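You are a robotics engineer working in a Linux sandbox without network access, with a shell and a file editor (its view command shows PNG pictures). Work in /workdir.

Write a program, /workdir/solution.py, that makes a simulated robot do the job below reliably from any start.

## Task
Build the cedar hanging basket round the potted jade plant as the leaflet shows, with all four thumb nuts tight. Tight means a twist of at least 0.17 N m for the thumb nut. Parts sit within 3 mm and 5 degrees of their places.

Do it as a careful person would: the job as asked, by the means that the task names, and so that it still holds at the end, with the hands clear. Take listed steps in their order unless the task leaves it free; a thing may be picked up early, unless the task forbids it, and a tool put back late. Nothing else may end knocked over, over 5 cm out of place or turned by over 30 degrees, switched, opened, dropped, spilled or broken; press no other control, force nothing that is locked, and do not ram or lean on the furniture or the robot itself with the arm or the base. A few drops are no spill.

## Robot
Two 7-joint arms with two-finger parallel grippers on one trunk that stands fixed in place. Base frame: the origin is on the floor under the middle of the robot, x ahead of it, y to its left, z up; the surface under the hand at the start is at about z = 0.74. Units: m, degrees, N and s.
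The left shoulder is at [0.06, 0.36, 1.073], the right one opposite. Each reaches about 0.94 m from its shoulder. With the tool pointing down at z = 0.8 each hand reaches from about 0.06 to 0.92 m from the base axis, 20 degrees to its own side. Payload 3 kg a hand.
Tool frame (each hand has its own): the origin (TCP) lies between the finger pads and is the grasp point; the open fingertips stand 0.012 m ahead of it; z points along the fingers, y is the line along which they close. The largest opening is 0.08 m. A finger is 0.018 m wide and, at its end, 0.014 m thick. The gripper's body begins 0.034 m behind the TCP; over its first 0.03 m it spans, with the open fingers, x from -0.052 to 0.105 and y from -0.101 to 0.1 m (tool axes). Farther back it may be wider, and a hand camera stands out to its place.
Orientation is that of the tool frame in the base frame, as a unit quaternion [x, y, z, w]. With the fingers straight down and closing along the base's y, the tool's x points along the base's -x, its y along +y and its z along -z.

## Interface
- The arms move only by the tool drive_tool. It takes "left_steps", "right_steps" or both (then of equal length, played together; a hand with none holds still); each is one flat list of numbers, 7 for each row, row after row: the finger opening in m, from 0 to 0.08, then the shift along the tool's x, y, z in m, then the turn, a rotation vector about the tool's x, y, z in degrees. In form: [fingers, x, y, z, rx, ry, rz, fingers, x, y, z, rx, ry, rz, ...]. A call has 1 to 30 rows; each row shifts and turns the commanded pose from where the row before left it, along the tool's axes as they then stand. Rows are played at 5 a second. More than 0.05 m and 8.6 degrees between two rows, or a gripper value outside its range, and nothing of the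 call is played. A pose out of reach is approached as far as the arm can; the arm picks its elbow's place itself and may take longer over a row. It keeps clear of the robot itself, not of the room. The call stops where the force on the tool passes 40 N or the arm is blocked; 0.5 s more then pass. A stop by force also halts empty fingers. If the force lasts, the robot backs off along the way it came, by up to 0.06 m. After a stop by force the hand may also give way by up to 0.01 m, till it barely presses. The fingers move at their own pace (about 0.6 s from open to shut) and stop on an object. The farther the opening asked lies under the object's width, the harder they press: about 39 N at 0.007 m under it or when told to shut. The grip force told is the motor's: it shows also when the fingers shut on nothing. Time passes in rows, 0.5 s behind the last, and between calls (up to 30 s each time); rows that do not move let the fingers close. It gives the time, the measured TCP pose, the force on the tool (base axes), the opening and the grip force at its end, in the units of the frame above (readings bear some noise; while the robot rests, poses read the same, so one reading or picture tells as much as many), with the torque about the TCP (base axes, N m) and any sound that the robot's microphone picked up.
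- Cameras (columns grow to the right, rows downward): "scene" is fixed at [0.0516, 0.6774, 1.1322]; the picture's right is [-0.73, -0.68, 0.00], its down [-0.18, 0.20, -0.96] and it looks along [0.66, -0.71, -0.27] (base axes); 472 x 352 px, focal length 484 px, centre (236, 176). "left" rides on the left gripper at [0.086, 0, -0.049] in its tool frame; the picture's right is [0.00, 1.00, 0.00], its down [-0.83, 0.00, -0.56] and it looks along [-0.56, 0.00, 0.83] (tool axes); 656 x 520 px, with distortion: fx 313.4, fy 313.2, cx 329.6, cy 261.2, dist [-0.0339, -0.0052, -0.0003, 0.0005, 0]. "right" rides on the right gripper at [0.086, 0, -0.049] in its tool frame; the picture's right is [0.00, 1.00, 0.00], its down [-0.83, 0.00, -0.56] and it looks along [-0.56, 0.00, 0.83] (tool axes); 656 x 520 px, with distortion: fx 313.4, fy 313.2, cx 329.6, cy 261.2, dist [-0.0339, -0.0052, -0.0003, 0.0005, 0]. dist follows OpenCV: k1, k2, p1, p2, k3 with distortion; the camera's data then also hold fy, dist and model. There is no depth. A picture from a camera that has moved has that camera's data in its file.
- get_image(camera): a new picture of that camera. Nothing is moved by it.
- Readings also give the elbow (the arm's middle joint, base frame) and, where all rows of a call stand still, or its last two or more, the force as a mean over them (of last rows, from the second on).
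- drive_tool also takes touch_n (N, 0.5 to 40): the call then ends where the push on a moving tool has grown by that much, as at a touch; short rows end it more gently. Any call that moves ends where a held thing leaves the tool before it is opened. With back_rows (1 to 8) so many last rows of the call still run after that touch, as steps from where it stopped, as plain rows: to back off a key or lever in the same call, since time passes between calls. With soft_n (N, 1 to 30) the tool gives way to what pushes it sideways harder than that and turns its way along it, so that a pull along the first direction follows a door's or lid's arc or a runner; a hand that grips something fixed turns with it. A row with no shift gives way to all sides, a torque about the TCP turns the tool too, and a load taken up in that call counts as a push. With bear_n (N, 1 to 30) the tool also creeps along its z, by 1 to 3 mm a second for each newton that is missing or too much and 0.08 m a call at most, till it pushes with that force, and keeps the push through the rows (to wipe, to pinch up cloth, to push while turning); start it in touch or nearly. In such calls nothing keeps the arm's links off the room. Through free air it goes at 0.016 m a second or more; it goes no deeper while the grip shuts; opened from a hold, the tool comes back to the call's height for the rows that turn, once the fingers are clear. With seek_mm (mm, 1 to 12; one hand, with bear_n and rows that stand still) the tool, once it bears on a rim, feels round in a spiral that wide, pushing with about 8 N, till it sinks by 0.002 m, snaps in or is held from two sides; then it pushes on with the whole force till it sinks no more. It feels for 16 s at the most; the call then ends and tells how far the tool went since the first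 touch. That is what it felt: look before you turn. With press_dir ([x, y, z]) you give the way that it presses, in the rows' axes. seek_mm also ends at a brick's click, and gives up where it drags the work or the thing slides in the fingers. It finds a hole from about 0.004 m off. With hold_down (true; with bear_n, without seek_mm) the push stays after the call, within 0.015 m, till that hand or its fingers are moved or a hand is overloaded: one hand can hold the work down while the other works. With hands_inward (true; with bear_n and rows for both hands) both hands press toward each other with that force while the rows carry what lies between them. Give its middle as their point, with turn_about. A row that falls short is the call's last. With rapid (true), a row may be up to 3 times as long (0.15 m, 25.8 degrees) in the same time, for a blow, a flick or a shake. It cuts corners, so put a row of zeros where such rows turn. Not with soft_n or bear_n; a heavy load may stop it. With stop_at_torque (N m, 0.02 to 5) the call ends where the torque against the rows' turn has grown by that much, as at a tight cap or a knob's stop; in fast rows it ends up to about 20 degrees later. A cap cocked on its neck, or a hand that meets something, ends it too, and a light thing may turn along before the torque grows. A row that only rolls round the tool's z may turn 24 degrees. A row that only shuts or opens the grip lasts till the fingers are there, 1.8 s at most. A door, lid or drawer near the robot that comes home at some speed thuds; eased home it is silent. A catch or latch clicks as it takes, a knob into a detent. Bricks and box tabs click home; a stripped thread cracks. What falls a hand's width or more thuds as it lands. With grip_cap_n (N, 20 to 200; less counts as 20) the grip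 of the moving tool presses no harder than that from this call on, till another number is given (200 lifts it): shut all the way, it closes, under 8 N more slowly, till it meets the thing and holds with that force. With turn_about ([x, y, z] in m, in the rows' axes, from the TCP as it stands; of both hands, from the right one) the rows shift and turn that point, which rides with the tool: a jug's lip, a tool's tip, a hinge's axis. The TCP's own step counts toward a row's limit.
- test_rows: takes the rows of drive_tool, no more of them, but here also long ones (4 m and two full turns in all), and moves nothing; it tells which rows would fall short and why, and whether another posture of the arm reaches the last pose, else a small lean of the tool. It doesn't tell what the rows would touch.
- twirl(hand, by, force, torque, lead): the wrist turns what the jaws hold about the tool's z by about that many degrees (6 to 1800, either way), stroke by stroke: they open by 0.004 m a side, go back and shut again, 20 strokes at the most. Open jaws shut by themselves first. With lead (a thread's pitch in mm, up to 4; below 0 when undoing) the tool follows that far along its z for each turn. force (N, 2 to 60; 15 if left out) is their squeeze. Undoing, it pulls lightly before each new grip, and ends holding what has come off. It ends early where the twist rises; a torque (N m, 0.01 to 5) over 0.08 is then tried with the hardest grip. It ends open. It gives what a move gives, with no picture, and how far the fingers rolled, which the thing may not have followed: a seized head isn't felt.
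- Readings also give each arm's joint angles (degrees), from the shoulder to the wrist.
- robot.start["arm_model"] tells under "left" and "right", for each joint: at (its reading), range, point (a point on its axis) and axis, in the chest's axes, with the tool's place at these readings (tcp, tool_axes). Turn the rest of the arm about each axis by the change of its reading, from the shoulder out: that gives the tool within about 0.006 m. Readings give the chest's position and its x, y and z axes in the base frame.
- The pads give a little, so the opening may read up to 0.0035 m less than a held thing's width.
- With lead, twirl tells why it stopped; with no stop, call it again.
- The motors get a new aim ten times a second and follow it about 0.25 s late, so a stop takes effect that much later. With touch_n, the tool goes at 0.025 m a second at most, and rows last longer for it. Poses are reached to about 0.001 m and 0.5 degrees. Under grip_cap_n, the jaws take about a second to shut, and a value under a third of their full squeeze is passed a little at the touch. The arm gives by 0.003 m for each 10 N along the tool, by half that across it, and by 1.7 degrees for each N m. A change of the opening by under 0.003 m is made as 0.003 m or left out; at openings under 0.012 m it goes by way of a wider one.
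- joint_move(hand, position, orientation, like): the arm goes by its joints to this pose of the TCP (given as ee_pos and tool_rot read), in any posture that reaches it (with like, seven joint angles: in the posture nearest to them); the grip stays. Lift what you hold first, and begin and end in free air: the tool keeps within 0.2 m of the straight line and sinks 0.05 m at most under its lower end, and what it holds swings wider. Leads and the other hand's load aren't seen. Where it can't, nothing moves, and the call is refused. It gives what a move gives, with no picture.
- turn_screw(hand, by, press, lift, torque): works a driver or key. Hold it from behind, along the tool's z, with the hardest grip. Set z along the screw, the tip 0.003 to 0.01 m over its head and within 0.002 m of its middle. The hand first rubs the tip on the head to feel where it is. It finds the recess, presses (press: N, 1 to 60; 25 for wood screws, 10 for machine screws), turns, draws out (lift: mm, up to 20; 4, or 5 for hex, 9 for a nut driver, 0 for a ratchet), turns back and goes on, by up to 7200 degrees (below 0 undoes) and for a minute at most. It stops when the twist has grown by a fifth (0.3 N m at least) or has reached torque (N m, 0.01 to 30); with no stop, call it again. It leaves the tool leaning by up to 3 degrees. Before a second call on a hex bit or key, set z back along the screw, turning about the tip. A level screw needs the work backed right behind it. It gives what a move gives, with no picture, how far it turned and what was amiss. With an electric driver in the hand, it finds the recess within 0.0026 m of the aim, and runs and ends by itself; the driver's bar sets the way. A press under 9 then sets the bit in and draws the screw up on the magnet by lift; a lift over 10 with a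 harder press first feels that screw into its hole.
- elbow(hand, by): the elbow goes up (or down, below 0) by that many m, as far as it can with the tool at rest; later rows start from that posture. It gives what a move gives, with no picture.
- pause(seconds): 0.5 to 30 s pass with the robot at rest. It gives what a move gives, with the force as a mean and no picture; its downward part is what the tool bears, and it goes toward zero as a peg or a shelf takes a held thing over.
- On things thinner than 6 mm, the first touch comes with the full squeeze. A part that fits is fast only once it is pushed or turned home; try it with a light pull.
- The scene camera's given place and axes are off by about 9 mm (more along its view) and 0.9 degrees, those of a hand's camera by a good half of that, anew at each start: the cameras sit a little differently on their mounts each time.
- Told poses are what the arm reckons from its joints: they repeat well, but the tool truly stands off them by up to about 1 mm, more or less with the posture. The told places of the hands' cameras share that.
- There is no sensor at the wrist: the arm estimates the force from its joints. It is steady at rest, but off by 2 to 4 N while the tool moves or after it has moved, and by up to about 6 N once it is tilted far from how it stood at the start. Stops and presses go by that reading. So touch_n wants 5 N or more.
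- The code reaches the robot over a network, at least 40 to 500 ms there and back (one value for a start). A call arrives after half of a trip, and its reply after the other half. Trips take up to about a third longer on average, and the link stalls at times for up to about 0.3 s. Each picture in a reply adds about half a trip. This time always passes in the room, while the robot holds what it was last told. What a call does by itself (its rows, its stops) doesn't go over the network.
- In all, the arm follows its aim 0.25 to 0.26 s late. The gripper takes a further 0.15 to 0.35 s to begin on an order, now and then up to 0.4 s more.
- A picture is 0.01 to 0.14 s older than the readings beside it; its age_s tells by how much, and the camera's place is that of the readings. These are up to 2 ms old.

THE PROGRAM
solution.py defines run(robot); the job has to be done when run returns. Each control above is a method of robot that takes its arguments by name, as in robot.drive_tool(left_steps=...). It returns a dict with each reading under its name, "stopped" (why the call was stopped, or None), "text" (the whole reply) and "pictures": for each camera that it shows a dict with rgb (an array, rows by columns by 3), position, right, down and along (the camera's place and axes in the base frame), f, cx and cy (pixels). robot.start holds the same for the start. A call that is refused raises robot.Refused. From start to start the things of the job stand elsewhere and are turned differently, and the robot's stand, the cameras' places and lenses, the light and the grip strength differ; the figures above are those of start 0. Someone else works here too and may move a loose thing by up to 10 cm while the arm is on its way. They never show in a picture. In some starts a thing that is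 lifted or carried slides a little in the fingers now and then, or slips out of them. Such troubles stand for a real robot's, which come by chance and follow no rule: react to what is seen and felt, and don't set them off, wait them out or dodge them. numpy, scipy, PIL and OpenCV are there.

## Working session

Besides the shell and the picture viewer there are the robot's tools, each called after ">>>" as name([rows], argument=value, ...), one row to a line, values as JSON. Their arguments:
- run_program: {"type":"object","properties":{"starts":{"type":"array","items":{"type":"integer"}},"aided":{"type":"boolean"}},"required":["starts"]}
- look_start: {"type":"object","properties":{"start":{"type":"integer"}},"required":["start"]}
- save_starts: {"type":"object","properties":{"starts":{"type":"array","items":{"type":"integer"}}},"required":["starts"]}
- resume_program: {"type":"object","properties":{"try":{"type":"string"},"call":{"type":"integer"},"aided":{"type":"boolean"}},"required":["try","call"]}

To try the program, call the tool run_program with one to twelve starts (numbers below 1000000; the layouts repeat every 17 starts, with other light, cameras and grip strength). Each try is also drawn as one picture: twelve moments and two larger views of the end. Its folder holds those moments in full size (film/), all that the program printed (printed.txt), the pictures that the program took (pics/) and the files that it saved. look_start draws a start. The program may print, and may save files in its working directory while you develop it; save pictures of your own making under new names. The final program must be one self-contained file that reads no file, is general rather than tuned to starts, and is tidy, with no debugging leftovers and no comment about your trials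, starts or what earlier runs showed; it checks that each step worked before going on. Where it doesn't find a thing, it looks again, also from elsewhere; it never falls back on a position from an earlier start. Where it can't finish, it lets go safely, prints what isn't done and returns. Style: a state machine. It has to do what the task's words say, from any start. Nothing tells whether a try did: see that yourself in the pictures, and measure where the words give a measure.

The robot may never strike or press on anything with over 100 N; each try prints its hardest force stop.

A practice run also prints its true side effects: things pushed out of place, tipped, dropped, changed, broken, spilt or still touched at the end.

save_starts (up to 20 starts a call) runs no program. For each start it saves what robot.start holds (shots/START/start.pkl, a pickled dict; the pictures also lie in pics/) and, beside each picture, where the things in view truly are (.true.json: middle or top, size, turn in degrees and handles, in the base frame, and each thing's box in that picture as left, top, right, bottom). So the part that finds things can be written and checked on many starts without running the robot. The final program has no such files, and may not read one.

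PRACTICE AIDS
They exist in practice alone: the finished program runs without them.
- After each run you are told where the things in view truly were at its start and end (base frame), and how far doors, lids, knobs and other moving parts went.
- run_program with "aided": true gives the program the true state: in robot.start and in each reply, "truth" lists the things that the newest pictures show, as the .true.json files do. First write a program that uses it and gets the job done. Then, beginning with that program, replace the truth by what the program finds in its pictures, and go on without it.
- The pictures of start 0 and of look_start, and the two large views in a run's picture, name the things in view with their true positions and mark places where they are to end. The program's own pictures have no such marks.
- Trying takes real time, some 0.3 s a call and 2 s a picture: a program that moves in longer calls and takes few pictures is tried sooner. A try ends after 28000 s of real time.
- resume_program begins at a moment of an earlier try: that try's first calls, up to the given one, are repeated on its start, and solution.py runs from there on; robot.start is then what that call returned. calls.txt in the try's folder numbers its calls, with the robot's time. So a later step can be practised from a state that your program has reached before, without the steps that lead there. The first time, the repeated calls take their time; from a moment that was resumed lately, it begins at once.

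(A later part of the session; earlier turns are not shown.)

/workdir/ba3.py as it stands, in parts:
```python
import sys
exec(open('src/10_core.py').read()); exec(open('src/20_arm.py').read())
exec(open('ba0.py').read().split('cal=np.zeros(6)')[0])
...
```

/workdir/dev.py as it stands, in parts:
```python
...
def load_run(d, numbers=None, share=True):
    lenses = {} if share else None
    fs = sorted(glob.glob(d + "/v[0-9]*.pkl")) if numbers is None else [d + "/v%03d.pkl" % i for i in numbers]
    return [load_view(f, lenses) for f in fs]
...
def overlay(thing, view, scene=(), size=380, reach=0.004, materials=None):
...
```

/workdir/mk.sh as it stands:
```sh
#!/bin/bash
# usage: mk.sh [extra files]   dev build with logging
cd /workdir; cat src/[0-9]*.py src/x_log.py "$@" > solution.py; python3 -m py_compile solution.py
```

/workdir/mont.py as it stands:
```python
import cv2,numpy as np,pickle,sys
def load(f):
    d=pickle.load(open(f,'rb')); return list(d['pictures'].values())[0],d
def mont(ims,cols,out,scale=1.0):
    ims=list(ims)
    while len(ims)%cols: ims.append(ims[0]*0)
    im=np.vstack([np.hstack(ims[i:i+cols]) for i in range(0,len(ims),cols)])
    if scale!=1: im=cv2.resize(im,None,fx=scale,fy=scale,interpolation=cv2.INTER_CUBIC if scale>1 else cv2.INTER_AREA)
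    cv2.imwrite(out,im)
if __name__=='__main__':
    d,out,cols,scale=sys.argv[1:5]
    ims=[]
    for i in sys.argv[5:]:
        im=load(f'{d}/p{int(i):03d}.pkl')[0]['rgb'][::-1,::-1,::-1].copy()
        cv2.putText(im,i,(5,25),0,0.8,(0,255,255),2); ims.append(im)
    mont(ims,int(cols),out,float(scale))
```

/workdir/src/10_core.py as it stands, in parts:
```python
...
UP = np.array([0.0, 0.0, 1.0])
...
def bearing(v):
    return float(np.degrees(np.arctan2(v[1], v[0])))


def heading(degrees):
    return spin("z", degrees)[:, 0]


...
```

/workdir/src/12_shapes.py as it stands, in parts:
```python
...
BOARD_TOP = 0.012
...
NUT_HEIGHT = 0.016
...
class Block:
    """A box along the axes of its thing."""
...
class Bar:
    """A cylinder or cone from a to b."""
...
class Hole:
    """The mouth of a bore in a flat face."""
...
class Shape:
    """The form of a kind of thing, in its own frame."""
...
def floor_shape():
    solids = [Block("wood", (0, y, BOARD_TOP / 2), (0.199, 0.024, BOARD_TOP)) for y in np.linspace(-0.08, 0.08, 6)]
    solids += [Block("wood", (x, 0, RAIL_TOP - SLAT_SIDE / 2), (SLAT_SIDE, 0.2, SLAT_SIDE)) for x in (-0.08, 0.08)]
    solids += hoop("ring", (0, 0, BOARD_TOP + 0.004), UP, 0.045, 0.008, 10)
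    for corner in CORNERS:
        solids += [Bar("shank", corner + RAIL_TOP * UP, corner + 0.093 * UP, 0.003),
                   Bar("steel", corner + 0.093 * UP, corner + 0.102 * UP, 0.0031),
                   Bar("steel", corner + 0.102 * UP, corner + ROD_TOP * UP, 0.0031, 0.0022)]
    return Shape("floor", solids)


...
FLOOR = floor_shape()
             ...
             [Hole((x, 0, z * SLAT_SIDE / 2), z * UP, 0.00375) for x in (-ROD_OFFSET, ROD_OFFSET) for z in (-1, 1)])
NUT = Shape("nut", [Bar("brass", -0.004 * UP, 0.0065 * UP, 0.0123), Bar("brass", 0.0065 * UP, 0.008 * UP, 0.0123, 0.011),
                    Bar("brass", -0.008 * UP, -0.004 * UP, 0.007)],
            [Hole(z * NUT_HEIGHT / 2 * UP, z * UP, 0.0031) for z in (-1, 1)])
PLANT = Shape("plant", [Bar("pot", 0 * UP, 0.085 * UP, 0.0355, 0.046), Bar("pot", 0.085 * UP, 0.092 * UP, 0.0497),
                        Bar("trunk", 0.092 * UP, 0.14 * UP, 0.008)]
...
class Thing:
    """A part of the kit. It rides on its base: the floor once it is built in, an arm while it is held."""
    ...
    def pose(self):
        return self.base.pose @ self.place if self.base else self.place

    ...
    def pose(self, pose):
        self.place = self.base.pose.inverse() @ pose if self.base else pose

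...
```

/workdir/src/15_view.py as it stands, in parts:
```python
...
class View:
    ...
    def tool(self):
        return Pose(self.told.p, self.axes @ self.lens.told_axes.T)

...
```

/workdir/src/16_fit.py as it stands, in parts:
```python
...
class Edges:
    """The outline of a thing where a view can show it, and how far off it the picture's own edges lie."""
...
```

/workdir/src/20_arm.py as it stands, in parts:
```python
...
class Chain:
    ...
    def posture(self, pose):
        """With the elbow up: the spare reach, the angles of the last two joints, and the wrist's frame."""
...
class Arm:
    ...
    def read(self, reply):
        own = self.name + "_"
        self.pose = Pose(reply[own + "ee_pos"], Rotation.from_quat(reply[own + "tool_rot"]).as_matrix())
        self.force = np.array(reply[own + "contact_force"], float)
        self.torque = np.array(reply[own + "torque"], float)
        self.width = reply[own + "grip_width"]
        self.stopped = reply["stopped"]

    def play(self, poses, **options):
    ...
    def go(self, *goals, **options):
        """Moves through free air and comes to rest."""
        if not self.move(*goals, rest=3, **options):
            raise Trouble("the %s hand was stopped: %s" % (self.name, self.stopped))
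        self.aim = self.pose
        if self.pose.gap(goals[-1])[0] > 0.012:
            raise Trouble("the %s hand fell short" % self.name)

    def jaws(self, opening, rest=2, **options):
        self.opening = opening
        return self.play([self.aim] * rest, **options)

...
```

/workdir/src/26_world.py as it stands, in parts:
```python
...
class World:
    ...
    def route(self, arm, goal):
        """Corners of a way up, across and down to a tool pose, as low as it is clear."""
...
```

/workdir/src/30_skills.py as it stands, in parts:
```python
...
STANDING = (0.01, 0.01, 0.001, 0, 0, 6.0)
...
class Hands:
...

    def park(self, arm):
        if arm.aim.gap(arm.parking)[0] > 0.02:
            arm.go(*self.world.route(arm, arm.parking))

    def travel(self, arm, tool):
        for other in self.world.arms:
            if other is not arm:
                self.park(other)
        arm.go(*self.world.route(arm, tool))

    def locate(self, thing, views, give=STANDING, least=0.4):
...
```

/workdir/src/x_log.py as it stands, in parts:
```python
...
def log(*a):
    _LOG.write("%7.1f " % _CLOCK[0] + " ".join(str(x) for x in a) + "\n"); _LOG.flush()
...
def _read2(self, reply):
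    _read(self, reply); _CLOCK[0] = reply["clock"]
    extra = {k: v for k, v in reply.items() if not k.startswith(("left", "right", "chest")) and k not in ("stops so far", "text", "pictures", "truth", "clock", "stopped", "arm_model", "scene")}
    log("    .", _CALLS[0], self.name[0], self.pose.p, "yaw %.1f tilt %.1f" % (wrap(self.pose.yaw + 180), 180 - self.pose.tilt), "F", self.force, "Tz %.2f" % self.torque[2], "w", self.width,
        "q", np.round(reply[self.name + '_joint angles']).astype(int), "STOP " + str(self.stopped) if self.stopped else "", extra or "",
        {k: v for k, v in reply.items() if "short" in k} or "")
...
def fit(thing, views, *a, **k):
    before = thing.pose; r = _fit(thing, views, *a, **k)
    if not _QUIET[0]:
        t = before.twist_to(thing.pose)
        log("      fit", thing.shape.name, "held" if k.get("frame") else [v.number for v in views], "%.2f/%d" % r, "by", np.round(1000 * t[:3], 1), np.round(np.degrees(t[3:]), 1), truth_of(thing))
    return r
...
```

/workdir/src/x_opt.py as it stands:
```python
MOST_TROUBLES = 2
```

```bash
cd /workdir; cat > lg.sh <<'EOF'
#!/bin/bash
# lg.sh RUN [from-time to-time] [-v]: condensed log
d=$(ls -d runs/$1* | head -1); a=${2:-0}; b=${3:-99999}
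if [ "$4" == "-v" ]; then awk -v a=$a -v b=$b '$1>=a && $1<=b' $d/log.txt | cut -c1-210; 
elif [ "$4" == "-f" ]; then awk -v a=$a -v b=$b '$1>=a && $1<=b' $d/log.txt | awk '!($2=="." && $0 !~ /STOP/) && $2!="look"' | sed 's/  */ /g' | cut -c1-210;
else awk -v a=$a -v b=$b '$1>=a && $1<=b' $d/log.txt | grep -E "TROUBLE|PERFORM|BUILD_IN|START_NUT|TIGHTEN|STOP|END|STATE (survey|recover|check)|-> line" | sed 's/  */ /g' | cut -c1-230; fi
EOF
chmod +x lg.sh; ./lg.sh 016 80 260 -f | grep -v "^ *[0-9.]* \(slat\|nut\|plant\|hanger\|floor\) "
```

```text
 80.7 fit nut [20] 0.96/77 by [1.8 0.6 0.8] [0. 0. 0.] ERR [ 2.1 -0.3 1.9] yaw -18.0 tilt 0.0/0
 80.7 fit nut [19, 20] 0.97/153 by [-1.7 -0.6 -0.8] [0. 0. 0.] ERR [ 0.4 -0.9 1.1] yaw -18.0 tilt 0.0/0
 83.0 fit nut [21] 0.94/71 by [2.6 0.8 0.6] [0. 0. 0.] ERR [ 3. -0.1 1.7] yaw -18.0 tilt 0.0/0
 83.0 fit nut [19, 20, 21] 0.98/225 by [-2.9 -0.9 -0.9] [0. 0. 0.] ERR [ 0.1 -1.1 0.8] yaw -17.9 tilt 0.0/0
 86.7 fit nut held 0.97/37 by [ 0.3 -0. 0.1] [-0.4 0.8 0. ] ERR [ 0.8 -0.3 1.2] yaw -17.9 tilt 1.1/1
 90.2 fit nut held 1.00/39 by [0.6 0.2 0.2] [-0.1 0.1 0. ] ERR [ 1.2 -0.6 1.1] yaw -18.2 tilt 0.4/1
 93.3 . 53 r [ 0.63 -0.329 0.7584] yaw -159.6 tilt 8.9 F [-0.4 1.3 -0.5] Tz 0.08 w 0.0241 q [ -7 38 10 113 -15 38 -186] STOP stopped in row 5 (right hand): the force on the tool changed by as much as was asked;
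 98.0 fit nut [24] 0.93/76 by [-1.4 -0.6 0.7] [0. 0. 0.] ERR [ 0. -0.6 1.1] yaw -17.6 tilt 0.0/0
 98.0 fit nut [24] 0.93/76 by [0.2 0.1 0.2] [0. 0. 0.] ERR [ 0.2 -0.5 1.3] yaw -17.6 tilt 0.0/0
 98.0 STATE site call 57
 98.0 PERFORM left BUILD nut [ 0.5245 -0.0872 0.7485] yaw -0 -> [0.39 0.06 0.7485] yaw -0 open 0.035
 110.0 fit nut [25] 0.84/75 by [-0.5 -0.3 -0.3] [0. 0. 0.] ERR [ 0.1 -0.4 0.2] yaw -22.0 tilt 0.0/0
 110.0 fit nut [25] 0.84/75 by [ 0.1 -0.1 -0.1] [0. 0. 0.] ERR [ 0.1 -0.5 0.1] yaw -22.0 tilt 0.0/0
 113.5 fit nut [26] 0.92/73 by [-0.7 1.8 0.5] [0. 0. 0.] ERR [-0.6 1.2 0.6] yaw -21.9 tilt 0.0/0
 113.5 fit nut [25, 26] 0.86/148 by [ 0.9 -1.9 -0.9] [0. 0. 0.1] ERR [ 0.4 -0.6 -0.3] yaw -21.9 tilt 0.0/0
 115.8 fit nut [27] 0.65/72 by [-1.8 3.2 1.3] [0. 0. 0.] ERR [-1.4 2.5 1. ] yaw -21.9 tilt 0.0/0
 115.8 fit nut [25, 26, 27] 0.80/220 by [ 1.6 -2.8 -1.1] [0. 0. 0.1] ERR [ 0.1 -0.2 -0. ] yaw -21.8 tilt 0.0/0
 119.5 fit nut held 0.92/36 by [-0.5 0.7 0.3] [-0.4 -0.3 0. ] ERR [-0.2 -0. -0.2] yaw -21.9 tilt 0.8/0
 121.8 fit nut held 0.86/36 by [-0.4 0.8 0.3] [0.3 0.1 0. ] ERR [-0.5 0.8 0.3] yaw -22.1 tilt 0.1/0
 124.9 . 71 l [0.3919 0.0588 0.7573] yaw -59.7 tilt 9.7 F [1.1 1.5 0.6] Tz 0.10 w 0.0238 q [ 30 26 6 148 -25 -3 0] STOP stopped in row 5 (left hand): the force on the tool changed by as much as was asked; the c
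 129.6 fit nut [30] 0.91/75 by [ 0.8 -1.4 -0.4] [0. 0. 0.] ERR [-0.4 0.1 0.1] yaw -21.7 tilt 0.0/0
 129.6 fit nut [30] 0.91/75 by [ 0.1 -0.1 -0.1] [0. 0. 0.] ERR [-0.3 0. -0. ] yaw -21.7 tilt 0.0/0
 129.6 STATE site call 75
 129.6 PERFORM right BUILD slat [0.4783 0.1276 0.7505] yaw 157 -> [0.48 0.15 0.7505] yaw 157 open 0.032
 139.8 fit slat [31] 1.00/96 by [ 1.2 -0.4 -0.1] [ 0. 0. -0.] ERR [ 1.4 -0.9 0.4] yaw 0.3 tilt 0.0/0
 139.8 fit slat [31] 1.00/96 by [-0. -0. -0.] [ 0. 0. -0.] ERR [ 1.4 -0.9 0.4] yaw 0.3 tilt 0.0/0
 143.3 fit slat [32] 0.98/59 by [ 0.1 -0. -0.2] [0. 0. 0.] ERR [ 1.5 -0.9 0.2] yaw 0.3 tilt 0.0/0
 143.3 fit slat [31, 32] 0.99/155 by [-0.1 0. 0.2] [0. 0. 0.] ERR [ 1.5 -0.8 0.4] yaw 0.3 tilt 0.0/0
 145.6 fit slat [33] 1.00/53 by [-0.1 -0.1 -0.1] [ 0. 0. -0.] ERR [ 1.3 -0.9 0.3] yaw 0.3 tilt 0.0/0
 145.6 fit slat [31, 32, 33] 1.00/208 by [0.1 0.1 0. ] [0. 0. 0.] ERR [ 1.4 -0.9 0.4] yaw 0.3 tilt 0.0/0
 149.2 fit slat held 1.00/41 by [-0.4 -0. 0.2] [ 0.2 0.2 -0. ] ERR [ 0.5 -0.6 0.7] yaw 0.3 tilt 0.2/0
 150.7 fit slat held 1.00/41 by [-0. -0. 0.1] [0.1 0. 0. ] ERR [ 1.1 -0.3 0.7] yaw 0.4 tilt 0.3/1
 158.4 fit slat [36] 0.99/93 by [-0.5 -1.7 0.1] [0. 0. 0.1] ERR [ 1.5 -0.4 0.6] yaw -0.5 tilt 0.0/0
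 158.4 fit slat [36] 1.00/93 by [-0. -0. 0.] [ 0. 0. -0.] ERR [ 1.5 -0.4 0.6] yaw -0.6 tilt 0.0/0
 158.4 STATE site call 93
 158.4 PERFORM right SLIDE floor [ 0.7069 -0.1253 0.7405] yaw 84 -> [ 0.5 -0.08 0.7405] yaw 57 open 0.032
 163.2 fit floor [37] 0.54/183 by [-0.1 -0.3 0.4] [ 0. 0. -0.2] ERR [ 0.8 -0.6 1.3] yaw -0.4 tilt 0.0/0
 163.2 fit floor [37] 0.53/185 by [ 0.1 -0. -0. ] [0. 0. 0.] ERR [ 0.9 -0.6 1.3] yaw -0.3 tilt 0.0/0
 166.7 fit floor [38] 0.32/88 by [-2.6 1.8 -1.4] [ 0. 0. -1.] ERR [-1.7 1.2 -0.1] yaw -1.4 tilt 0.0/0
 166.7 TROUBLE the floor is not where it should be | site:1811 perform:1591 slide:1600 reach_for:1545 locate:1513
 166.7 STATE recover call 97
 171.1 STATE survey call 100
 231.8 STATE site call 138
 231.8 PERFORM right SLIDE floor [ 0.7067 -0.1255 0.7408] yaw 84 -> [ 0.5 -0.08 0.7405] yaw 57 open 0.032
 236.7 fit floor [57] 0.56/194 by [ 0.2 -0.1 -0.3] [ 0. 0. -0.1] ERR [ 0.9 -0.5 1. ] yaw -0.3 tilt 0.0/0
 236.7 fit floor [57] 0.55/193 by [ 0.1 -0. -0. ] [0. 0. 0.] ERR [ 1. -0.5 1. ] yaw -0.3 tilt 0.0/0
 240.2 fit floor [58] 0.32/88 by [-2.8 1.5 -0.9] [ 0. 0. -1.1] ERR [-1.9 1. 0.1] yaw -1.5 tilt 0.0/0
 240.2 TROUBLE the floor is not where it should be | site:1811 perform:1591 slide:1600 reach_for:1545 locate:1513
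 240.2 STATE stop call 142
 246.4 . 143 r [ 0.4264 -0.3919 1.0912] yaw 28.6 tilt 2.7 F [ 0.6 1. -1. ] Tz 0.00 w 0.0316 q [-135 44 138 145 -30 76 -7] STOP stopped in row 22 (right hand): the arm was blocked (forearm on something outside);
 246.4 TROUBLE the right hand was stopped: stopped in row 22 (right hand): the arm was blocked (forearm on something outside); the commanded pose is now the measured one | stop:1861 park:1499 go:961
 246.4 END cpu 22
```

View /workdir/runs/016_start37/film.png

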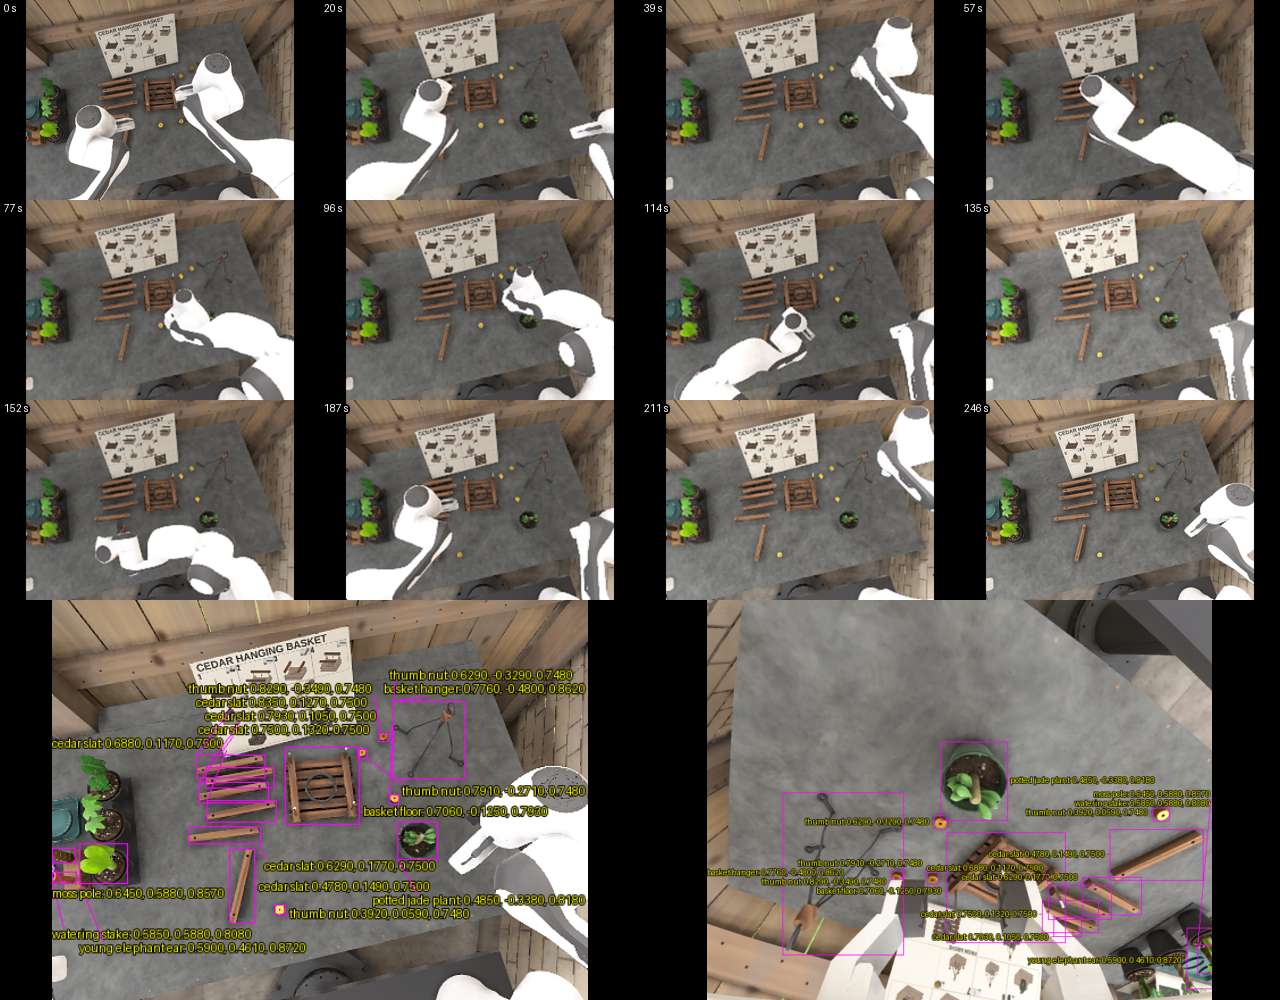

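```bash
cd /workdir; grep " \. [0-9]* r " runs/016_start37/log.txt | sed 's/  */ /g; s/F \[.*q/q/' | cut -c1-110 | awk 'NR<=14 || NR%2==0'; cat > ov.py <<'EOF'
# ov.py RUN shape n...: overlays of the world's thing (nearest to the view) on views
from dev import *
d=glob.glob("/workdir/runs/%s*"%sys.argv[1])[0]; ims=[]
for v in load_run(d,[int(i) for i in sys.argv[3:]],False):
    t=min([t for t in v.world if t.shape.name==sys.argv[2]],key=lambda t:np.linalg.norm(t.middle-v.tool.p))
    ims.append(overlay(t,v,v.world,int(os.environ.get("S",600))))
mont(ims,min(len(ims),int(os.environ.get("C",2))),"/workdir/v/m.png")
EOF
python3 ov.py 016 floor 37 38
```

```text
 0.0 . 0 r [ 0.5598 -0.2501 1.0865] yaw 0.0 tilt 0.1 q [ 6 -7 6 124 1 63 12] 
 3.2 . 1 r [ 0.3587 -0.4594 1.1497] yaw -0.0 tilt 0.2 q [ -5 -46 -11 147 -8 79 -10] 
 34.5 . 20 r [ 0.3592 -0.4601 1.0806] yaw -0.0 tilt 0.2 q [ -5 -45 -12 156 -9 68 -10] 
 36.9 . 21 r [ 0.5003 -0.3199 1.0494] yaw -0.2 tilt 25.1 q [ 5 -1 -1 121 2 86 4] 
 38.9 . 23 r [ 0.6193 -0.4207 1.0799] yaw 0.1 tilt 10.0 q [ -1 8 -6 105 0 77 -6] 
 41.6 . 25 r [ 0.6603 -0.5196 1.0804] yaw 49.7 tilt 10.1 q [ -8 15 -6 96 -8 74 -60] 
 45.7 . 27 r [ 0.7185 -0.25 1.0805] yaw -54.9 tilt 9.9 q [12 24 -6 83 12 78 58] 
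 48.1 . 29 r [ 0.5797 -0.0804 1.0299] yaw -55.0 tilt 0.1 q [ 28 10 0 113 0 58 83] 
 50.8 . 31 r [ 0.58 -0.0795 1.0299] yaw 0.4 tilt 5.3 q [ 26 7 4 117 -4 51 31] 
 53.9 . 33 r [ 0.58 -0.0403 1.0297] yaw 69.6 tilt 0.2 q [ 22 13 10 108 -3 59 -36] 
 56.8 . 35 r [ 0.6003 -0.0398 1.0304] yaw 130.3 tilt 10.1 q [ 19 16 15 105 -16 60 -88] 
 59.5 . 37 r [ 0.6798 -0.0402 1.0294] yaw -175.1 tilt 0.2 q [ 12 30 20 84 -10 68 -152] 
 62.3 . 39 r [ 0.7403 -0.3199 1.0796] yaw 170.0 tilt 24.9 q [ -6 12 10 109 -14 35 -156] 
 77.2 . 41 r [ 0.5218 -0.205 0.8178] yaw -160.0 tilt 9.9 q [ 1 21 17 132 -11 38 -174] 
 83.0 . 45 r [ 0.5228 -0.2059 0.7582] yaw -160.0 tilt 9.9 q [ 2 30 14 130 -15 31 -171] 
 86.7 . 48 r [ 0.5222 -0.206 0.7775] yaw -160.1 tilt 10.2 q [ 2 27 15 131 -14 34 -171] 
 91.7 . 52 r [ 0.6297 -0.3292 0.7636] yaw -159.6 tilt 8.9 q [ -7 38 10 114 -14 39 -187] 
 94.7 . 54 r [ 0.63 -0.3291 0.7583] yaw -159.6 tilt 8.9 q [ -7 38 10 113 -15 38 -186] 
 98.0 . 56 r [ 0.6298 -0.3296 0.8188] yaw -159.6 tilt 8.9 q [ -9 31 13 115 -13 44 -188] 
 139.8 . 77 r [0.4811 0.1257 0.8166] yaw 157.3 tilt 14.9 q [ 17 44 38 105 -58 48 -68] 
 145.6 . 81 r [0.4831 0.1263 0.7573] yaw 157.3 tilt 14.9 q [ 20 51 34 101 -62 45 -65] 
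 149.2 . 84 r [0.4823 0.126 0.7774] yaw 157.3 tilt 15.3 q [ 20 48 35 103 -61 46 -66] 
 152.2 . 88 r [0.4833 0.1495 0.7627] yaw 157.3 tilt 15.3 q [ 23 53 34 97 -61 47 -66] 
 155.1 . 90 r [0.4839 0.1491 0.756 ] yaw 157.3 tilt 15.3 q [ 23 53 33 97 -62 47 -66] 
 158.4 . 92 r [0.4839 0.1487 0.8163] yaw 157.3 tilt 15.3 q [ 20 47 38 100 -58 51 -68] 
 166.7 . 96 r [ 0.7609 -0.0512 0.7881] yaw 173.6 tilt 15.0 q [ 0 62 34 77 -55 44 -119] 
 169.5 . 99 r [ 0.7608 -0.0509 0.8083] yaw 173.6 tilt 15.0 q [ -2 61 36 78 -56 46 -119] 
 176.7 . 101 r [ 0.3587 -0.459 1.1496] yaw -0.2 tilt 0.4 q [-44 -48 20 146 15 81 -34] 
 208.4 . 121 r [ 0.6201 -0.42 1.0791] yaw 0.3 tilt 10.0 q [-48 12 46 105 -9 77 0] 
 215.1 . 125 r [ 0.7194 -0.2496 1.0791] yaw -54.9 tilt 9.8 q [-23 29 39 83 -9 77 70] 
 220.3 . 129 r [ 0.5805 -0.0801 1.0297] yaw 0.2 tilt 5.0 q [-20 12 51 116 -15 53 39] 
 226.3 . 133 r [ 0.5991 -0.0402 1.0295] yaw 130.2 tilt 10.2 q [-23 31 66 103 -42 69 -73] 
 231.8 . 137 r [ 0.7395 -0.3195 1.0802] yaw 170.0 tilt 25.3 q [ -60 35 76 106 -56 50 -132] 
 240.2 . 141 r [ 0.7608 -0.0512 0.7883] yaw 173.4 tilt 15.2 q [ -8 69 48 76 -71 52 -115] 
```

View /workdir/v/m.png

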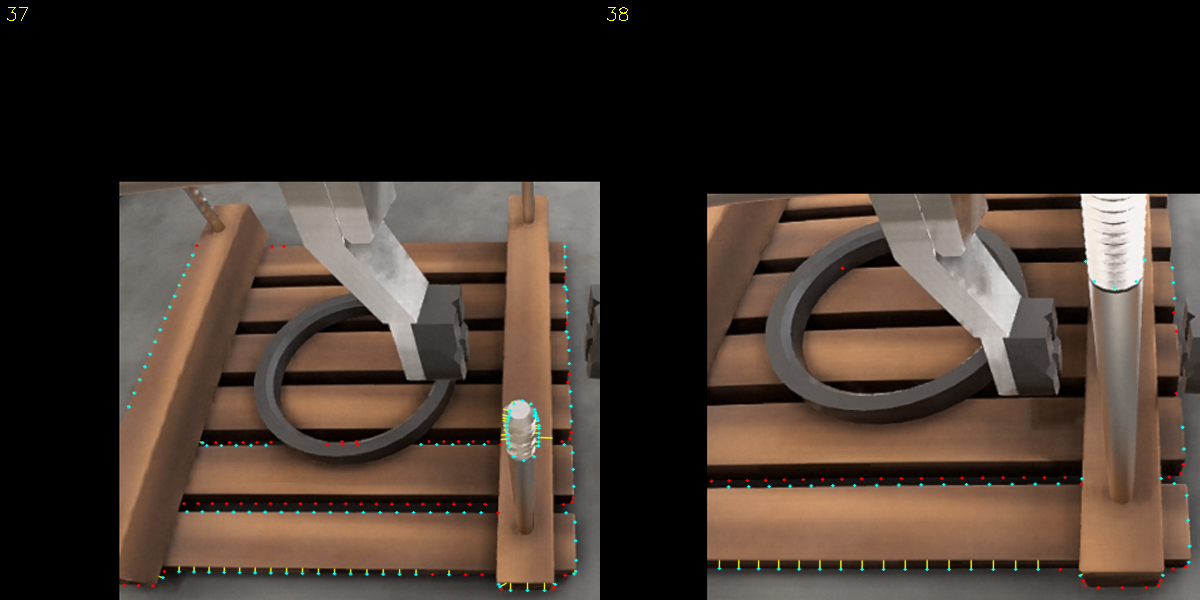

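```bash
cd /workdir; cat > t_nut.py <<'EOF'
from dev import *
ims=[]
for ns in ([19,20,21],[25,26,27]):
    V=load_run("runs/016_start37",ns,False); t=min([t for t in V[-1].world if t.shape is NUT],key=lambda t:np.linalg.norm(t.middle-V[-1].tool.p))
    print(fit(t,V,[],STANDING,(0.003,0.0015,0.001)),t.pose.p)
    ims+=[overlay(t,v,[],420,0.0015) for v in V]
mont(ims,3,"v/m.png")
EOF
python3 t_nut.py
```

```text
(np.float64(0.9733333333333334), 225) [ 0.522  -0.2061  0.7488]
(np.float64(0.7954545454545454), 220) [ 0.5242 -0.0874  0.7479]
```

View /workdir/v/m.png

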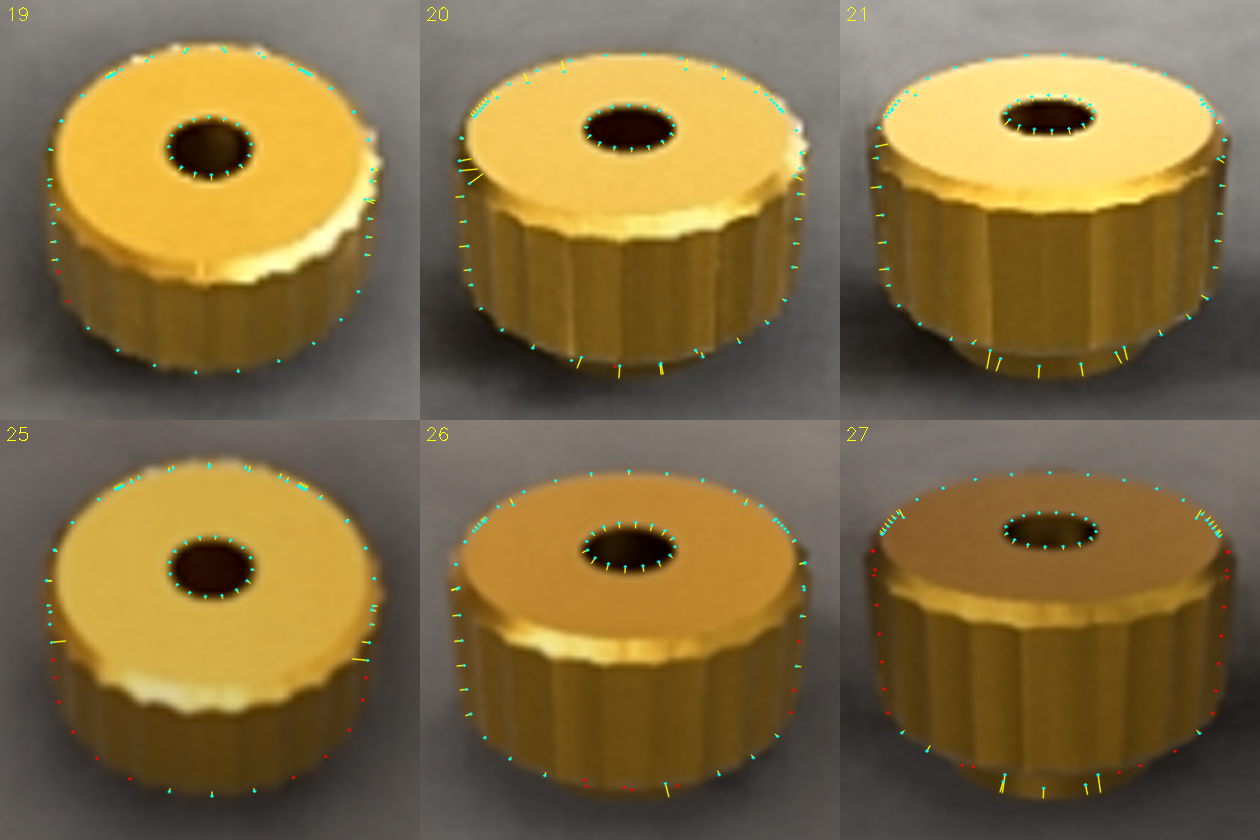

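```bash
cd /workdir; cat > t_nut.py <<'EOF'
from dev import *
def shape(d):
    r,rt,rc,rh,zb,zc=np.array(d)/1000
    return Shape("nut", [Bar("brass", zb * UP, zc * UP, r), Bar("brass", zc * UP, 0.008 * UP, r, rt), Bar("brass", -0.008 * UP, zb * UP, rc)],[Hole(z * NUT_HEIGHT / 2 * UP, z * UP, rh) for z in (-1, 1)])
S=[]
for ns in ([19,20,21],[25,26,27]):
    V=load_run("runs/016_start37",ns,False); t=min([t for t in V[-1].world if t.shape is NUT],key=lambda t:np.linalg.norm(t.middle-V[-1].tool.p)); S.append((t,V))
def cost(d):
    sh=shape(d); c=[]
    for t,V in S:
        x=Thing(sh,t.pose); fit(x,V,[],STANDING,(0.002,0.001))
        s=np.concatenate([Edges(x,v,[],0.0015).shift for v in V]); s=s[np.isfinite(s)]; c.append(np.mean(np.log1p((s/0.4)**2)))
    return np.mean(c)
d=np.array([12.8,11.3,8.5,3.2,-4,6.5]); best=cost(d)
for step in (0.4,0.2,0.1):
  for _ in range(2):
    for i in range(6):
        for sg in (1,-1):
            e=d.copy(); e[i]+=sg*step; c=cost(e)
            if c<best: best,d=c,e; break
  print(d,best)
sh=shape(d)
for t,V in S:
    x=Thing(sh,t.pose); print(fit(x,V,[],STANDING,(0.002,0.001)),x.pose.p)
    for v in V:
        y=Thing(sh,x.pose); fit(y,[v],[],STANDING,(0.003,0.0015)); print("   ",1000*(y.pose.p-x.pose.p))
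EOF
python3 t_nut.py
```

```text
[12.4 11.7  7.7  3.2 -3.2  6.5] 0.8120264919032236
[12.6 11.5  7.9  3.2 -3.   6.3] 0.6832605634640505
[12.6 11.6  7.9  3.2 -3.   6.3] 0.6655732118918914
(np.float64(0.96875), 224) [ 0.5221 -0.2061  0.7485]
    [0.0732 0.1276 0.1255]
    [0.2259 0.0965 0.2237]
    [ 0.1738 -0.001   0.0016]
(np.float64(0.7880184331797235), 217) [ 0.5242 -0.0873  0.7477]
    [ 0.1081 -0.5025 -0.4042]
    [ 0.1878 -0.0889 -0.2829]
    [ 0.0233 -0.0746  0.0467]
```

```bash
cd /workdir; python3 - <<'EOF'
s=open('src/12_shapes.py').read()
old=s[s.index('NUT = Shape("nut"'):s.index('PLANT = Shape("plant"')]
s=s.replace(old,'''NUT = Shape("nut", [Bar("brass", -0.003 * UP, 0.0063 * UP, 0.0126), Bar("brass", 0.0063 * UP, 0.008 * UP, 0.0126, 0.0116),
                    Bar("brass", -0.008 * UP, -0.003 * UP, 0.0079)],
            [Hole(z * NUT_HEIGHT / 2 * UP, z * UP, 0.0032) for z in (-1, 1)])
''')
s=s.replace('''    solids = [Block("wood", (0, y, BOARD_TOP / 2), (0.199, 0.024, BOARD_TOP)) for y in np.linspace(-0.08, 0.08, 6)]
''','''    solids = [Block(material, (0, y, (low + high) / 2), (0.199, 0.024, high - low)) for y in np.linspace(-0.08, 0.08, 6)
              for material, low, high in (("shade", 0, BOARD_TOP - 0.0005), ("wood", BOARD_TOP - 0.0005, BOARD_TOP))]
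''')
open('src/12_shapes.py','w').write(s)
s=open('src/20_arm.py').read()
s=s.replace('''        self.width = reply[own + "grip_width"]
''','''        self.width = reply[own + "grip_width"]
        self.elbow = np.array(reply[own + "elbow"], float)
''')
s=s.replace('''    def jaws(self''','''    def raise_elbow(self):
        """The elbow wanders sideways as the arm moves about; this sets it upright again."""
        shoulder = self.chain.shoulder
        if abs((self.elbow - shoulder) @ heading(bearing(self.chain.posture(self.pose).wrist.p - shoulder) + 90)) > 0.04:
            self.read(self.robot.elbow(hand=self.name, by=0.2))

    def jaws(self''')
open('src/20_arm.py','w').write(s)
s=open('src/30_skills.py').read()
s=s.replace('''            arm.go(*self.world.route(arm, arm.parking))
''','''            self.follow_route(arm, arm.parking)
''')
s=s.replace('''        arm.go(*self.world.route(arm, tool))
''','''        self.follow_route(arm, tool)
''')
s=s.replace('''    def park(self, arm):''','''    def follow_route(self, arm, tool):
        *corners, tool = self.world.route(arm, tool)
        arm.go(*corners)
        arm.raise_elbow()
        arm.go(tool)

    def park(self, arm):''')
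open('src/30_skills.py','w').write(s)
s=open('src/x_log.py').read()
s=s.replace('''"q", np.round(reply[self.name + '_joint angles']).astype(int),''','''"q", np.round(reply[self.name + '_joint angles']).astype(int), "el %.2f" % ((self.elbow - self.chain.shoulder) @ heading(bearing(self.chain.posture(self.pose).wrist.p - self.chain.shoulder) + 90)),''')
open('src/x_log.py','w').write(s)
EOF
cat > t_fl.py <<'EOF'
from dev import *
V=load_run("runs/016_start37",[37,38],False); t=[t for t in V[0].world if t.shape is FLOOR][0]
for v in V: print(fit(Thing(FLOOR,t.pose),[v],[],STANDING,(0.008,0.004,0.002)))
print(fit(t,V,[],STANDING,(0.003,0.0015)),t.pose.p,t.pose.yaw)
mont([overlay(t,v,[],600) for v in V],2,"v/m.png")
EOF
python3 t_fl.py; python3 t_find.py 014
```

```text
(np.float64(0.7851851851851852), 270)
(np.float64(0.7397260273972602), 146)
(np.float64(0.7753623188405797), 414) [ 0.7068 -0.1256  0.7407] 83.67721077586891
start35 0.7395 floor 1/1 0.6 0.2 | slat 6/6 0.6 0.5 | plant 1/1 0.9 5.9 | hanger 1/1 1.2 0.0 | nut 4/4 0.8 0.0 7s
start36 0.7406 floor 1/1 1.3 0.1 | slat 6/6 0.7 0.5 | plant 1/1 0.6 6.4 | hanger 1/1 1.6 0.4 | nut 4/4 1.6 0.0 7s
start37 0.7399 floor 1/1 1.0 0.2 | slat 6/6 0.8 0.5 | plant 1/1 0.5 8.6 | hanger 1/1 0.7 0.5 | nut 4/4 1.1 0.0 6s
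start38 0.7399 floor 1/1 0.5 0.3 | slat 6/6 1.2 0.5 | plant 1/1 1.3 3.1 | hanger 1/1 1.0 0.1 | nut 4/4 1.0 0.0 7s
start39 0.7391 floor 1/1 0.6 0.4 | slat 6/6 1.3 0.6 | plant 1/1 1.1 4.2 | hanger 1/1 0.1 0.1 | nut 4/4 0.8 0.0 6s
start40 0.7403 floor 1/1 0.7 0.3 | slat 6/6 1.3 0.5 | plant 1/1 0.8 3.7 | hanger 1/1 0.3 0.0 | nut 4/4 0.8 0.0 6s
start41 0.7403 floor 1/1 0.9 0.1 | slat 6/6 0.9 0.5 | plant 1/1 0.4 3.7 | hanger 1/1 1.6 0.5 | nut 4/4 1.5 0.0 6s
start42 0.7403 floor 1/1 0.3 0.3 | slat 6/6 0.9 0.4 | plant 1/1 0.6 7.3 | hanger 1/1 0.3 0.1 | nut 4/4 1.3 0.0 5s
start49 0.7390 floor 1/1 0.6 0.0 | slat 6/6 0.7 0.3 | plant 1/1 0.6 0.6 | hanger 1/1 1.1 0.1 | nut 4/4 1.6 0.0 5s
```

```bash
cd /workdir; ./mk.sh src/x_opt.py
```

```text
(no output)
```

>>> run_program(starts=[37], aided=true)

```text
start 37: the program ran to its end; ended at 552 s after 355 calls; force stops 0; side effects: none; picture: runs/017_start37/film.png
truly, at the start (base frame, m): basket floor middle [0.706, -0.125, 0.793], turned -96.0 degrees; cedar slat middle [0.478, 0.128, 0.75], turned 157.0 degrees; cedar slat middle [0.629, 0.177, 0.75], turned -94.0 degrees; cedar slat middle [0.688, 0.117, 0.75], turned -90.0 degrees; cedar slat middle [0.75, 0.132, 0.75], turned -91.0 degrees; cedar slat middle [0.793, 0.105, 0.75], turned 89.0 degrees; cedar slat middle [0.835, 0.127, 0.75], turned -89.0 degrees; potted jade plant middle [0.485, -0.338, 0.818], turned -8.0 degrees; basket hanger middle [0.776, -0.48, 0.862], turned -179.0 degrees; thumb nut middle [0.524, -0.087, 0.748], turned 22.0 degrees; thumb nut middle [0.791, -0.271, 0.748], turned -96.0 degrees; thumb nut middle [0.829, -0.349, 0.748], turned 143.0 degrees; thumb nut middle [0.522, -0.205, 0.748], turned 18.0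 degrees; young elephant ear middle [0.59, 0.461, 0.872], turned 0.0 degrees
truly, at the end (base frame, m): basket floor middle [0.499, -0.08, 0.793], turned -122.0 degrees; cedar slat middle [0.431, -0.037, 0.782], turned 58.0 degrees; cedar slat middle [0.541, -0.013, 0.802], turned -33.0 degrees; cedar slat middle [0.567, -0.123, 0.782], turned -122.0 degrees; cedar slat middle [0.456, -0.148, 0.802], turned -32.0 degrees; cedar slat middle [0.567, -0.124, 0.822], turned 57.0 degrees; cedar slat middle [0.835, 0.127, 0.75], turned -89.0 degrees; potted jade plant middle [0.485, -0.338, 0.818], turned -8.0 degrees; basket hanger middle [0.776, -0.48, 0.862], turned -179.0 degrees; thumb nut middle [0.39, 0.061, 0.748], turned 21.0 degrees; thumb nut middle [0.791, -0.271, 0.748], turned -96.0 degrees; thumb nut middle [0.829, -0.349, 0.748], turned 143.0 degrees; thumb nut middle [0.629, -0.33, 0.748], turned 18.0 degrees; watering stake middle [0.585, 0.588, 0.808], turned -90.0 degrees; young elephant ear middle [0.59, 0.461, 0.872], turned 0.0 degrees; moss pole middle [0.645, 0.588, 0.857], turned -90.0 degrees
Trouble (stack the slats): the slat is not where it should be
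Trouble (stack the slats): the slat is not where it should be
```

```bash
cd /workdir; ./lg.sh 017 160 600; ./lg.sh 017 190 240 -f; grep -n "el " runs/017_start37/log.txt | awk '{for(i=1;i<=NF;i++) if($i=="el") v=$(i+1); if (v>0.04||v<-0.04) c++} END{print c}'
```

```text
 170.9 PERFORM right SLIDE floor [ 0.7069 -0.1253 0.7407] yaw 84 -> [ 0.5 -0.08 0.7407] yaw 57 open 0.032
 196.0 BUILD_IN left BUILD slat [0.6875 0.1169 0.7507] yaw 90 -> [ 0.5667 -0.1243 0.7822] yaw 57 open 0.032
 234.9 -> line_up [ 0.38 0.23 -4.01]
 248.2 BUILD_IN left BUILD slat [0.4806 0.1504 0.7507] yaw 157 -> [ 0.431 -0.0378 0.7818] yaw 57 open 0.032
 277.0 -> line_up [-0.11 0.1 -4.33]
 289.8 BUILD_IN left BUILD slat [0.6284 0.1764 0.7507] yaw 85 -> [ 0.5414 -0.0131 0.8017] yaw 148 open 0.032
 319.0 -> line_up [ 0.09 0.55 -3.92]
 331.0 BUILD_IN left BUILD slat [0.75 0.1314 0.7507] yaw 89 -> [ 0.4558 -0.1481 0.8016] yaw 147 open 0.032
 354.3 -> line_up [-0.17 -0.08 -3.95]
 366.3 PERFORM left RAKE slat [0.7925 0.1047 0.7507] yaw 89 -> [0.7625 0.1055 0.7507] yaw 89 open 0.060
 385.6 BUILD_IN left BUILD slat [0.7652 0.1052 0.7495] yaw 88 -> [ 0.5662 -0.1234 0.8219] yaw 57 open 0.032
 409.7 -> line_up [-0.29 0.21 -4.02]
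 421.0 PERFORM left RAKE slat [0.8345 0.1269 0.7507] yaw 91 -> [0.7845 0.1264 0.7507] yaw 91 open 0.060
 431.5 TROUBLE the slat is not where it should be | slats:1837 build:1833 perform:1607 rake:1629 reach_for:1559 locate:1527
 431.5 STATE recover call 282
 435.9 STATE survey call 285
 521.4 PERFORM left RAKE slat [0.8354 0.1269 0.7494] yaw 90 -> [0.7754 0.1264 0.7494] yaw 90 open 0.060
 542.5 TROUBLE the slat is not where it should be | slats:1837 build:1833 perform:1607 rake:1629 reach_for:1559 locate:1527
 551.5 END cpu 26
 196.0 fit floor [40] 0.82/274 by [ 0.2 -0.2 -0.6] [0. 0. 0.2] ERR [ 0.3 -0.1 0.7] yaw -0.7 tilt 0.0/0
 196.0 fit floor [40] 0.83/275 by [0. 0. 0.] [0. 0. 0.] ERR [ 0.4 -0.1 0.7] yaw -0.7 tilt 0.0/0
 196.0 STATE site call 119
 196.0 STATE slats call 119
 196.0 BUILD_IN left BUILD slat [0.6875 0.1169 0.7507] yaw 90 -> [ 0.5667 -0.1243 0.7822] yaw 57 open 0.032
 209.5 fit slat [41] 1.00/96 by [-0.1 -0.3 -0.4] [ 0. 0. -0.] ERR [-0.6 -0.3 0.3] yaw -0.4 tilt 0.0/0
 209.5 fit slat [41] 1.00/96 by [-0. -0. -0.] [ 0. 0. -0.] ERR [-0.6 -0.3 0.3] yaw -0.4 tilt 0.0/0
 213.0 fit slat [42] 1.00/61 by [ 0.3 0.4 -0.6] [0. 0. 0.] ERR [-0.3 0.1 -0.3] yaw -0.4 tilt 0.0/0
 213.0 fit slat [41, 42] 1.00/157 by [-0.1 -0.2 0.5] [ 0. 0. -0.1] ERR [-0.5 -0.1 0.2] yaw -0.4 tilt 0.0/0
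 215.3 fit slat [43] 0.92/50 by [ 0. -0.2 -0.3] [0. 0. 0.1] ERR [-0.4 -0.3 -0.1] yaw -0.4 tilt 0.0/0
 215.3 fit slat [41, 42, 43] 0.98/207 by [-0. 0. 0.2] [ 0. 0. -0.] ERR [-0.5 -0.2 0.1] yaw -0.4 tilt 0.0/0
 218.9 fit slat held 1.00/36 by [ 0.1 0.1 -0.4] [ 0.5 -0.1 0.1] ERR [-0.5 0.3 -0.5] yaw -0.3 tilt 0.3/0
 218.9 LINE_UP 
 224.7 fit slat held 0.83/35 by [ 0. -0.1 0.6] [-0.4 0.2 0. ] ERR [-0.1 -0.1 0.4] yaw 0.4 tilt 0.3/0
 224.7 fit floor [45] 0.80/288 by [-1. 0.3 -0.2] [0. 0. 0.1] ERR [-0.6 0.2 0.5] yaw -0.5 tilt 0.0/0
 224.7 fit floor [45] 0.81/288 by [0. 0. 0.] [ 0. 0. -0.] ERR [-0.6 0.2 0.5] yaw -0.5 tilt 0.0/0
 227.2 fit slat held 0.89/28 by [-0.1 0.1 -0.1] [-0. -0.1 -0.1] ERR [-0.6 -0.2 0.3] yaw 0.3 tilt 0.3/0
 227.2 fit floor [46] 0.77/259 by [ 0.3 0.1 -0.3] [0. 0. 0.1] ERR [-0.3 0.3 0.2] yaw -0.5 tilt 0.0/0
 227.2 fit floor [45, 46] 0.79/547 by [-0.2 -0.1 0.1] [ 0. 0. -0.1] ERR [-0.5 0.2 0.3] yaw -0.5 tilt 0.0/0
 229.1 fit slat held 0.93/28 by [-0. 0. 0.1] [-0. 0. -0.] ERR [ 0.1 -0.5 0.4] yaw -0.3 tilt 0.4/0
 229.1 fit floor [47] 0.76/234 by [0.1 0.2 0.1] [0. 0. 0.] ERR [-0.4 0.4 0.4] yaw -0.5 tilt 0.0/0
 229.1 fit floor [45, 46, 47] 0.78/781 by [-0.1 -0.2 -0.1] [ 0. 0. -0.] ERR [-0.5 0.2 0.3] yaw -0.5 tilt 0.0/0
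 231.1 fit slat held 0.86/28 by [-0. -0. 0.2] [-0.1 0. -0. ] ERR [-0.4 0.2 0.2] yaw 0.2 tilt 0.4/0
 231.1 fit floor [48] 0.76/233 by [-0. 0.3 0.1] [0. 0. 0.] ERR [-0.5 0.5 0.4] yaw -0.5 tilt 0.0/0
 231.1 fit floor [45, 46, 48] 0.78/780 by [ 0. -0.2 -0. ] [ 0. 0. -0.] ERR [-0.5 0.3 0.3] yaw -0.5 tilt 0.0/0
 233.0 fit slat held 0.89/28 by [-0. -0. 0.1] [-0. -0. -0.] ERR [-0.9 -0.3 -0. ] yaw -0.5 tilt 0.8/0
 233.0 fit floor [49] 0.75/231 by [-0.1 0.1 -0.1] [0. 0. 0.1] ERR [-0.6 0.4 0.3] yaw -0.5 tilt 0.0/0
 233.0 fit floor [45, 46, 49] 0.77/779 by [ 0.1 -0.2 0.1] [ 0. 0. -0.] ERR [-0.5 0.2 0.3] yaw -0.5 tilt 0.0/0
 234.9 fit slat held 0.89/28 by [0. 0. 0.2] [-0.2 0.1 -0. ] ERR [-0.4 0.1 0.8] yaw -0.5 tilt 1.0/0
 234.9 fit floor [50] 0.75/233 by [-0.1 0.1 -0.1] [0. 0. 0.] ERR [-0.6 0.3 0.2] yaw -0.5 tilt 0.0/0
 234.9 fit floor [45, 46, 50] 0.77/780 by [ 0.1 -0.1 0.1] [ 0. 0. -0.] ERR [-0.5 0.2 0.3] yaw -0.5 tilt 0.0/0
 234.9 -> line_up [ 0.38 0.23 -4.01]
 237.9 fit slat held 1.00/28 by [-0. -0. 0.] [ 0. -0. -0.] ERR [-0.3 -0.5 0.1] yaw -0.5 tilt 0.9/0
56
```

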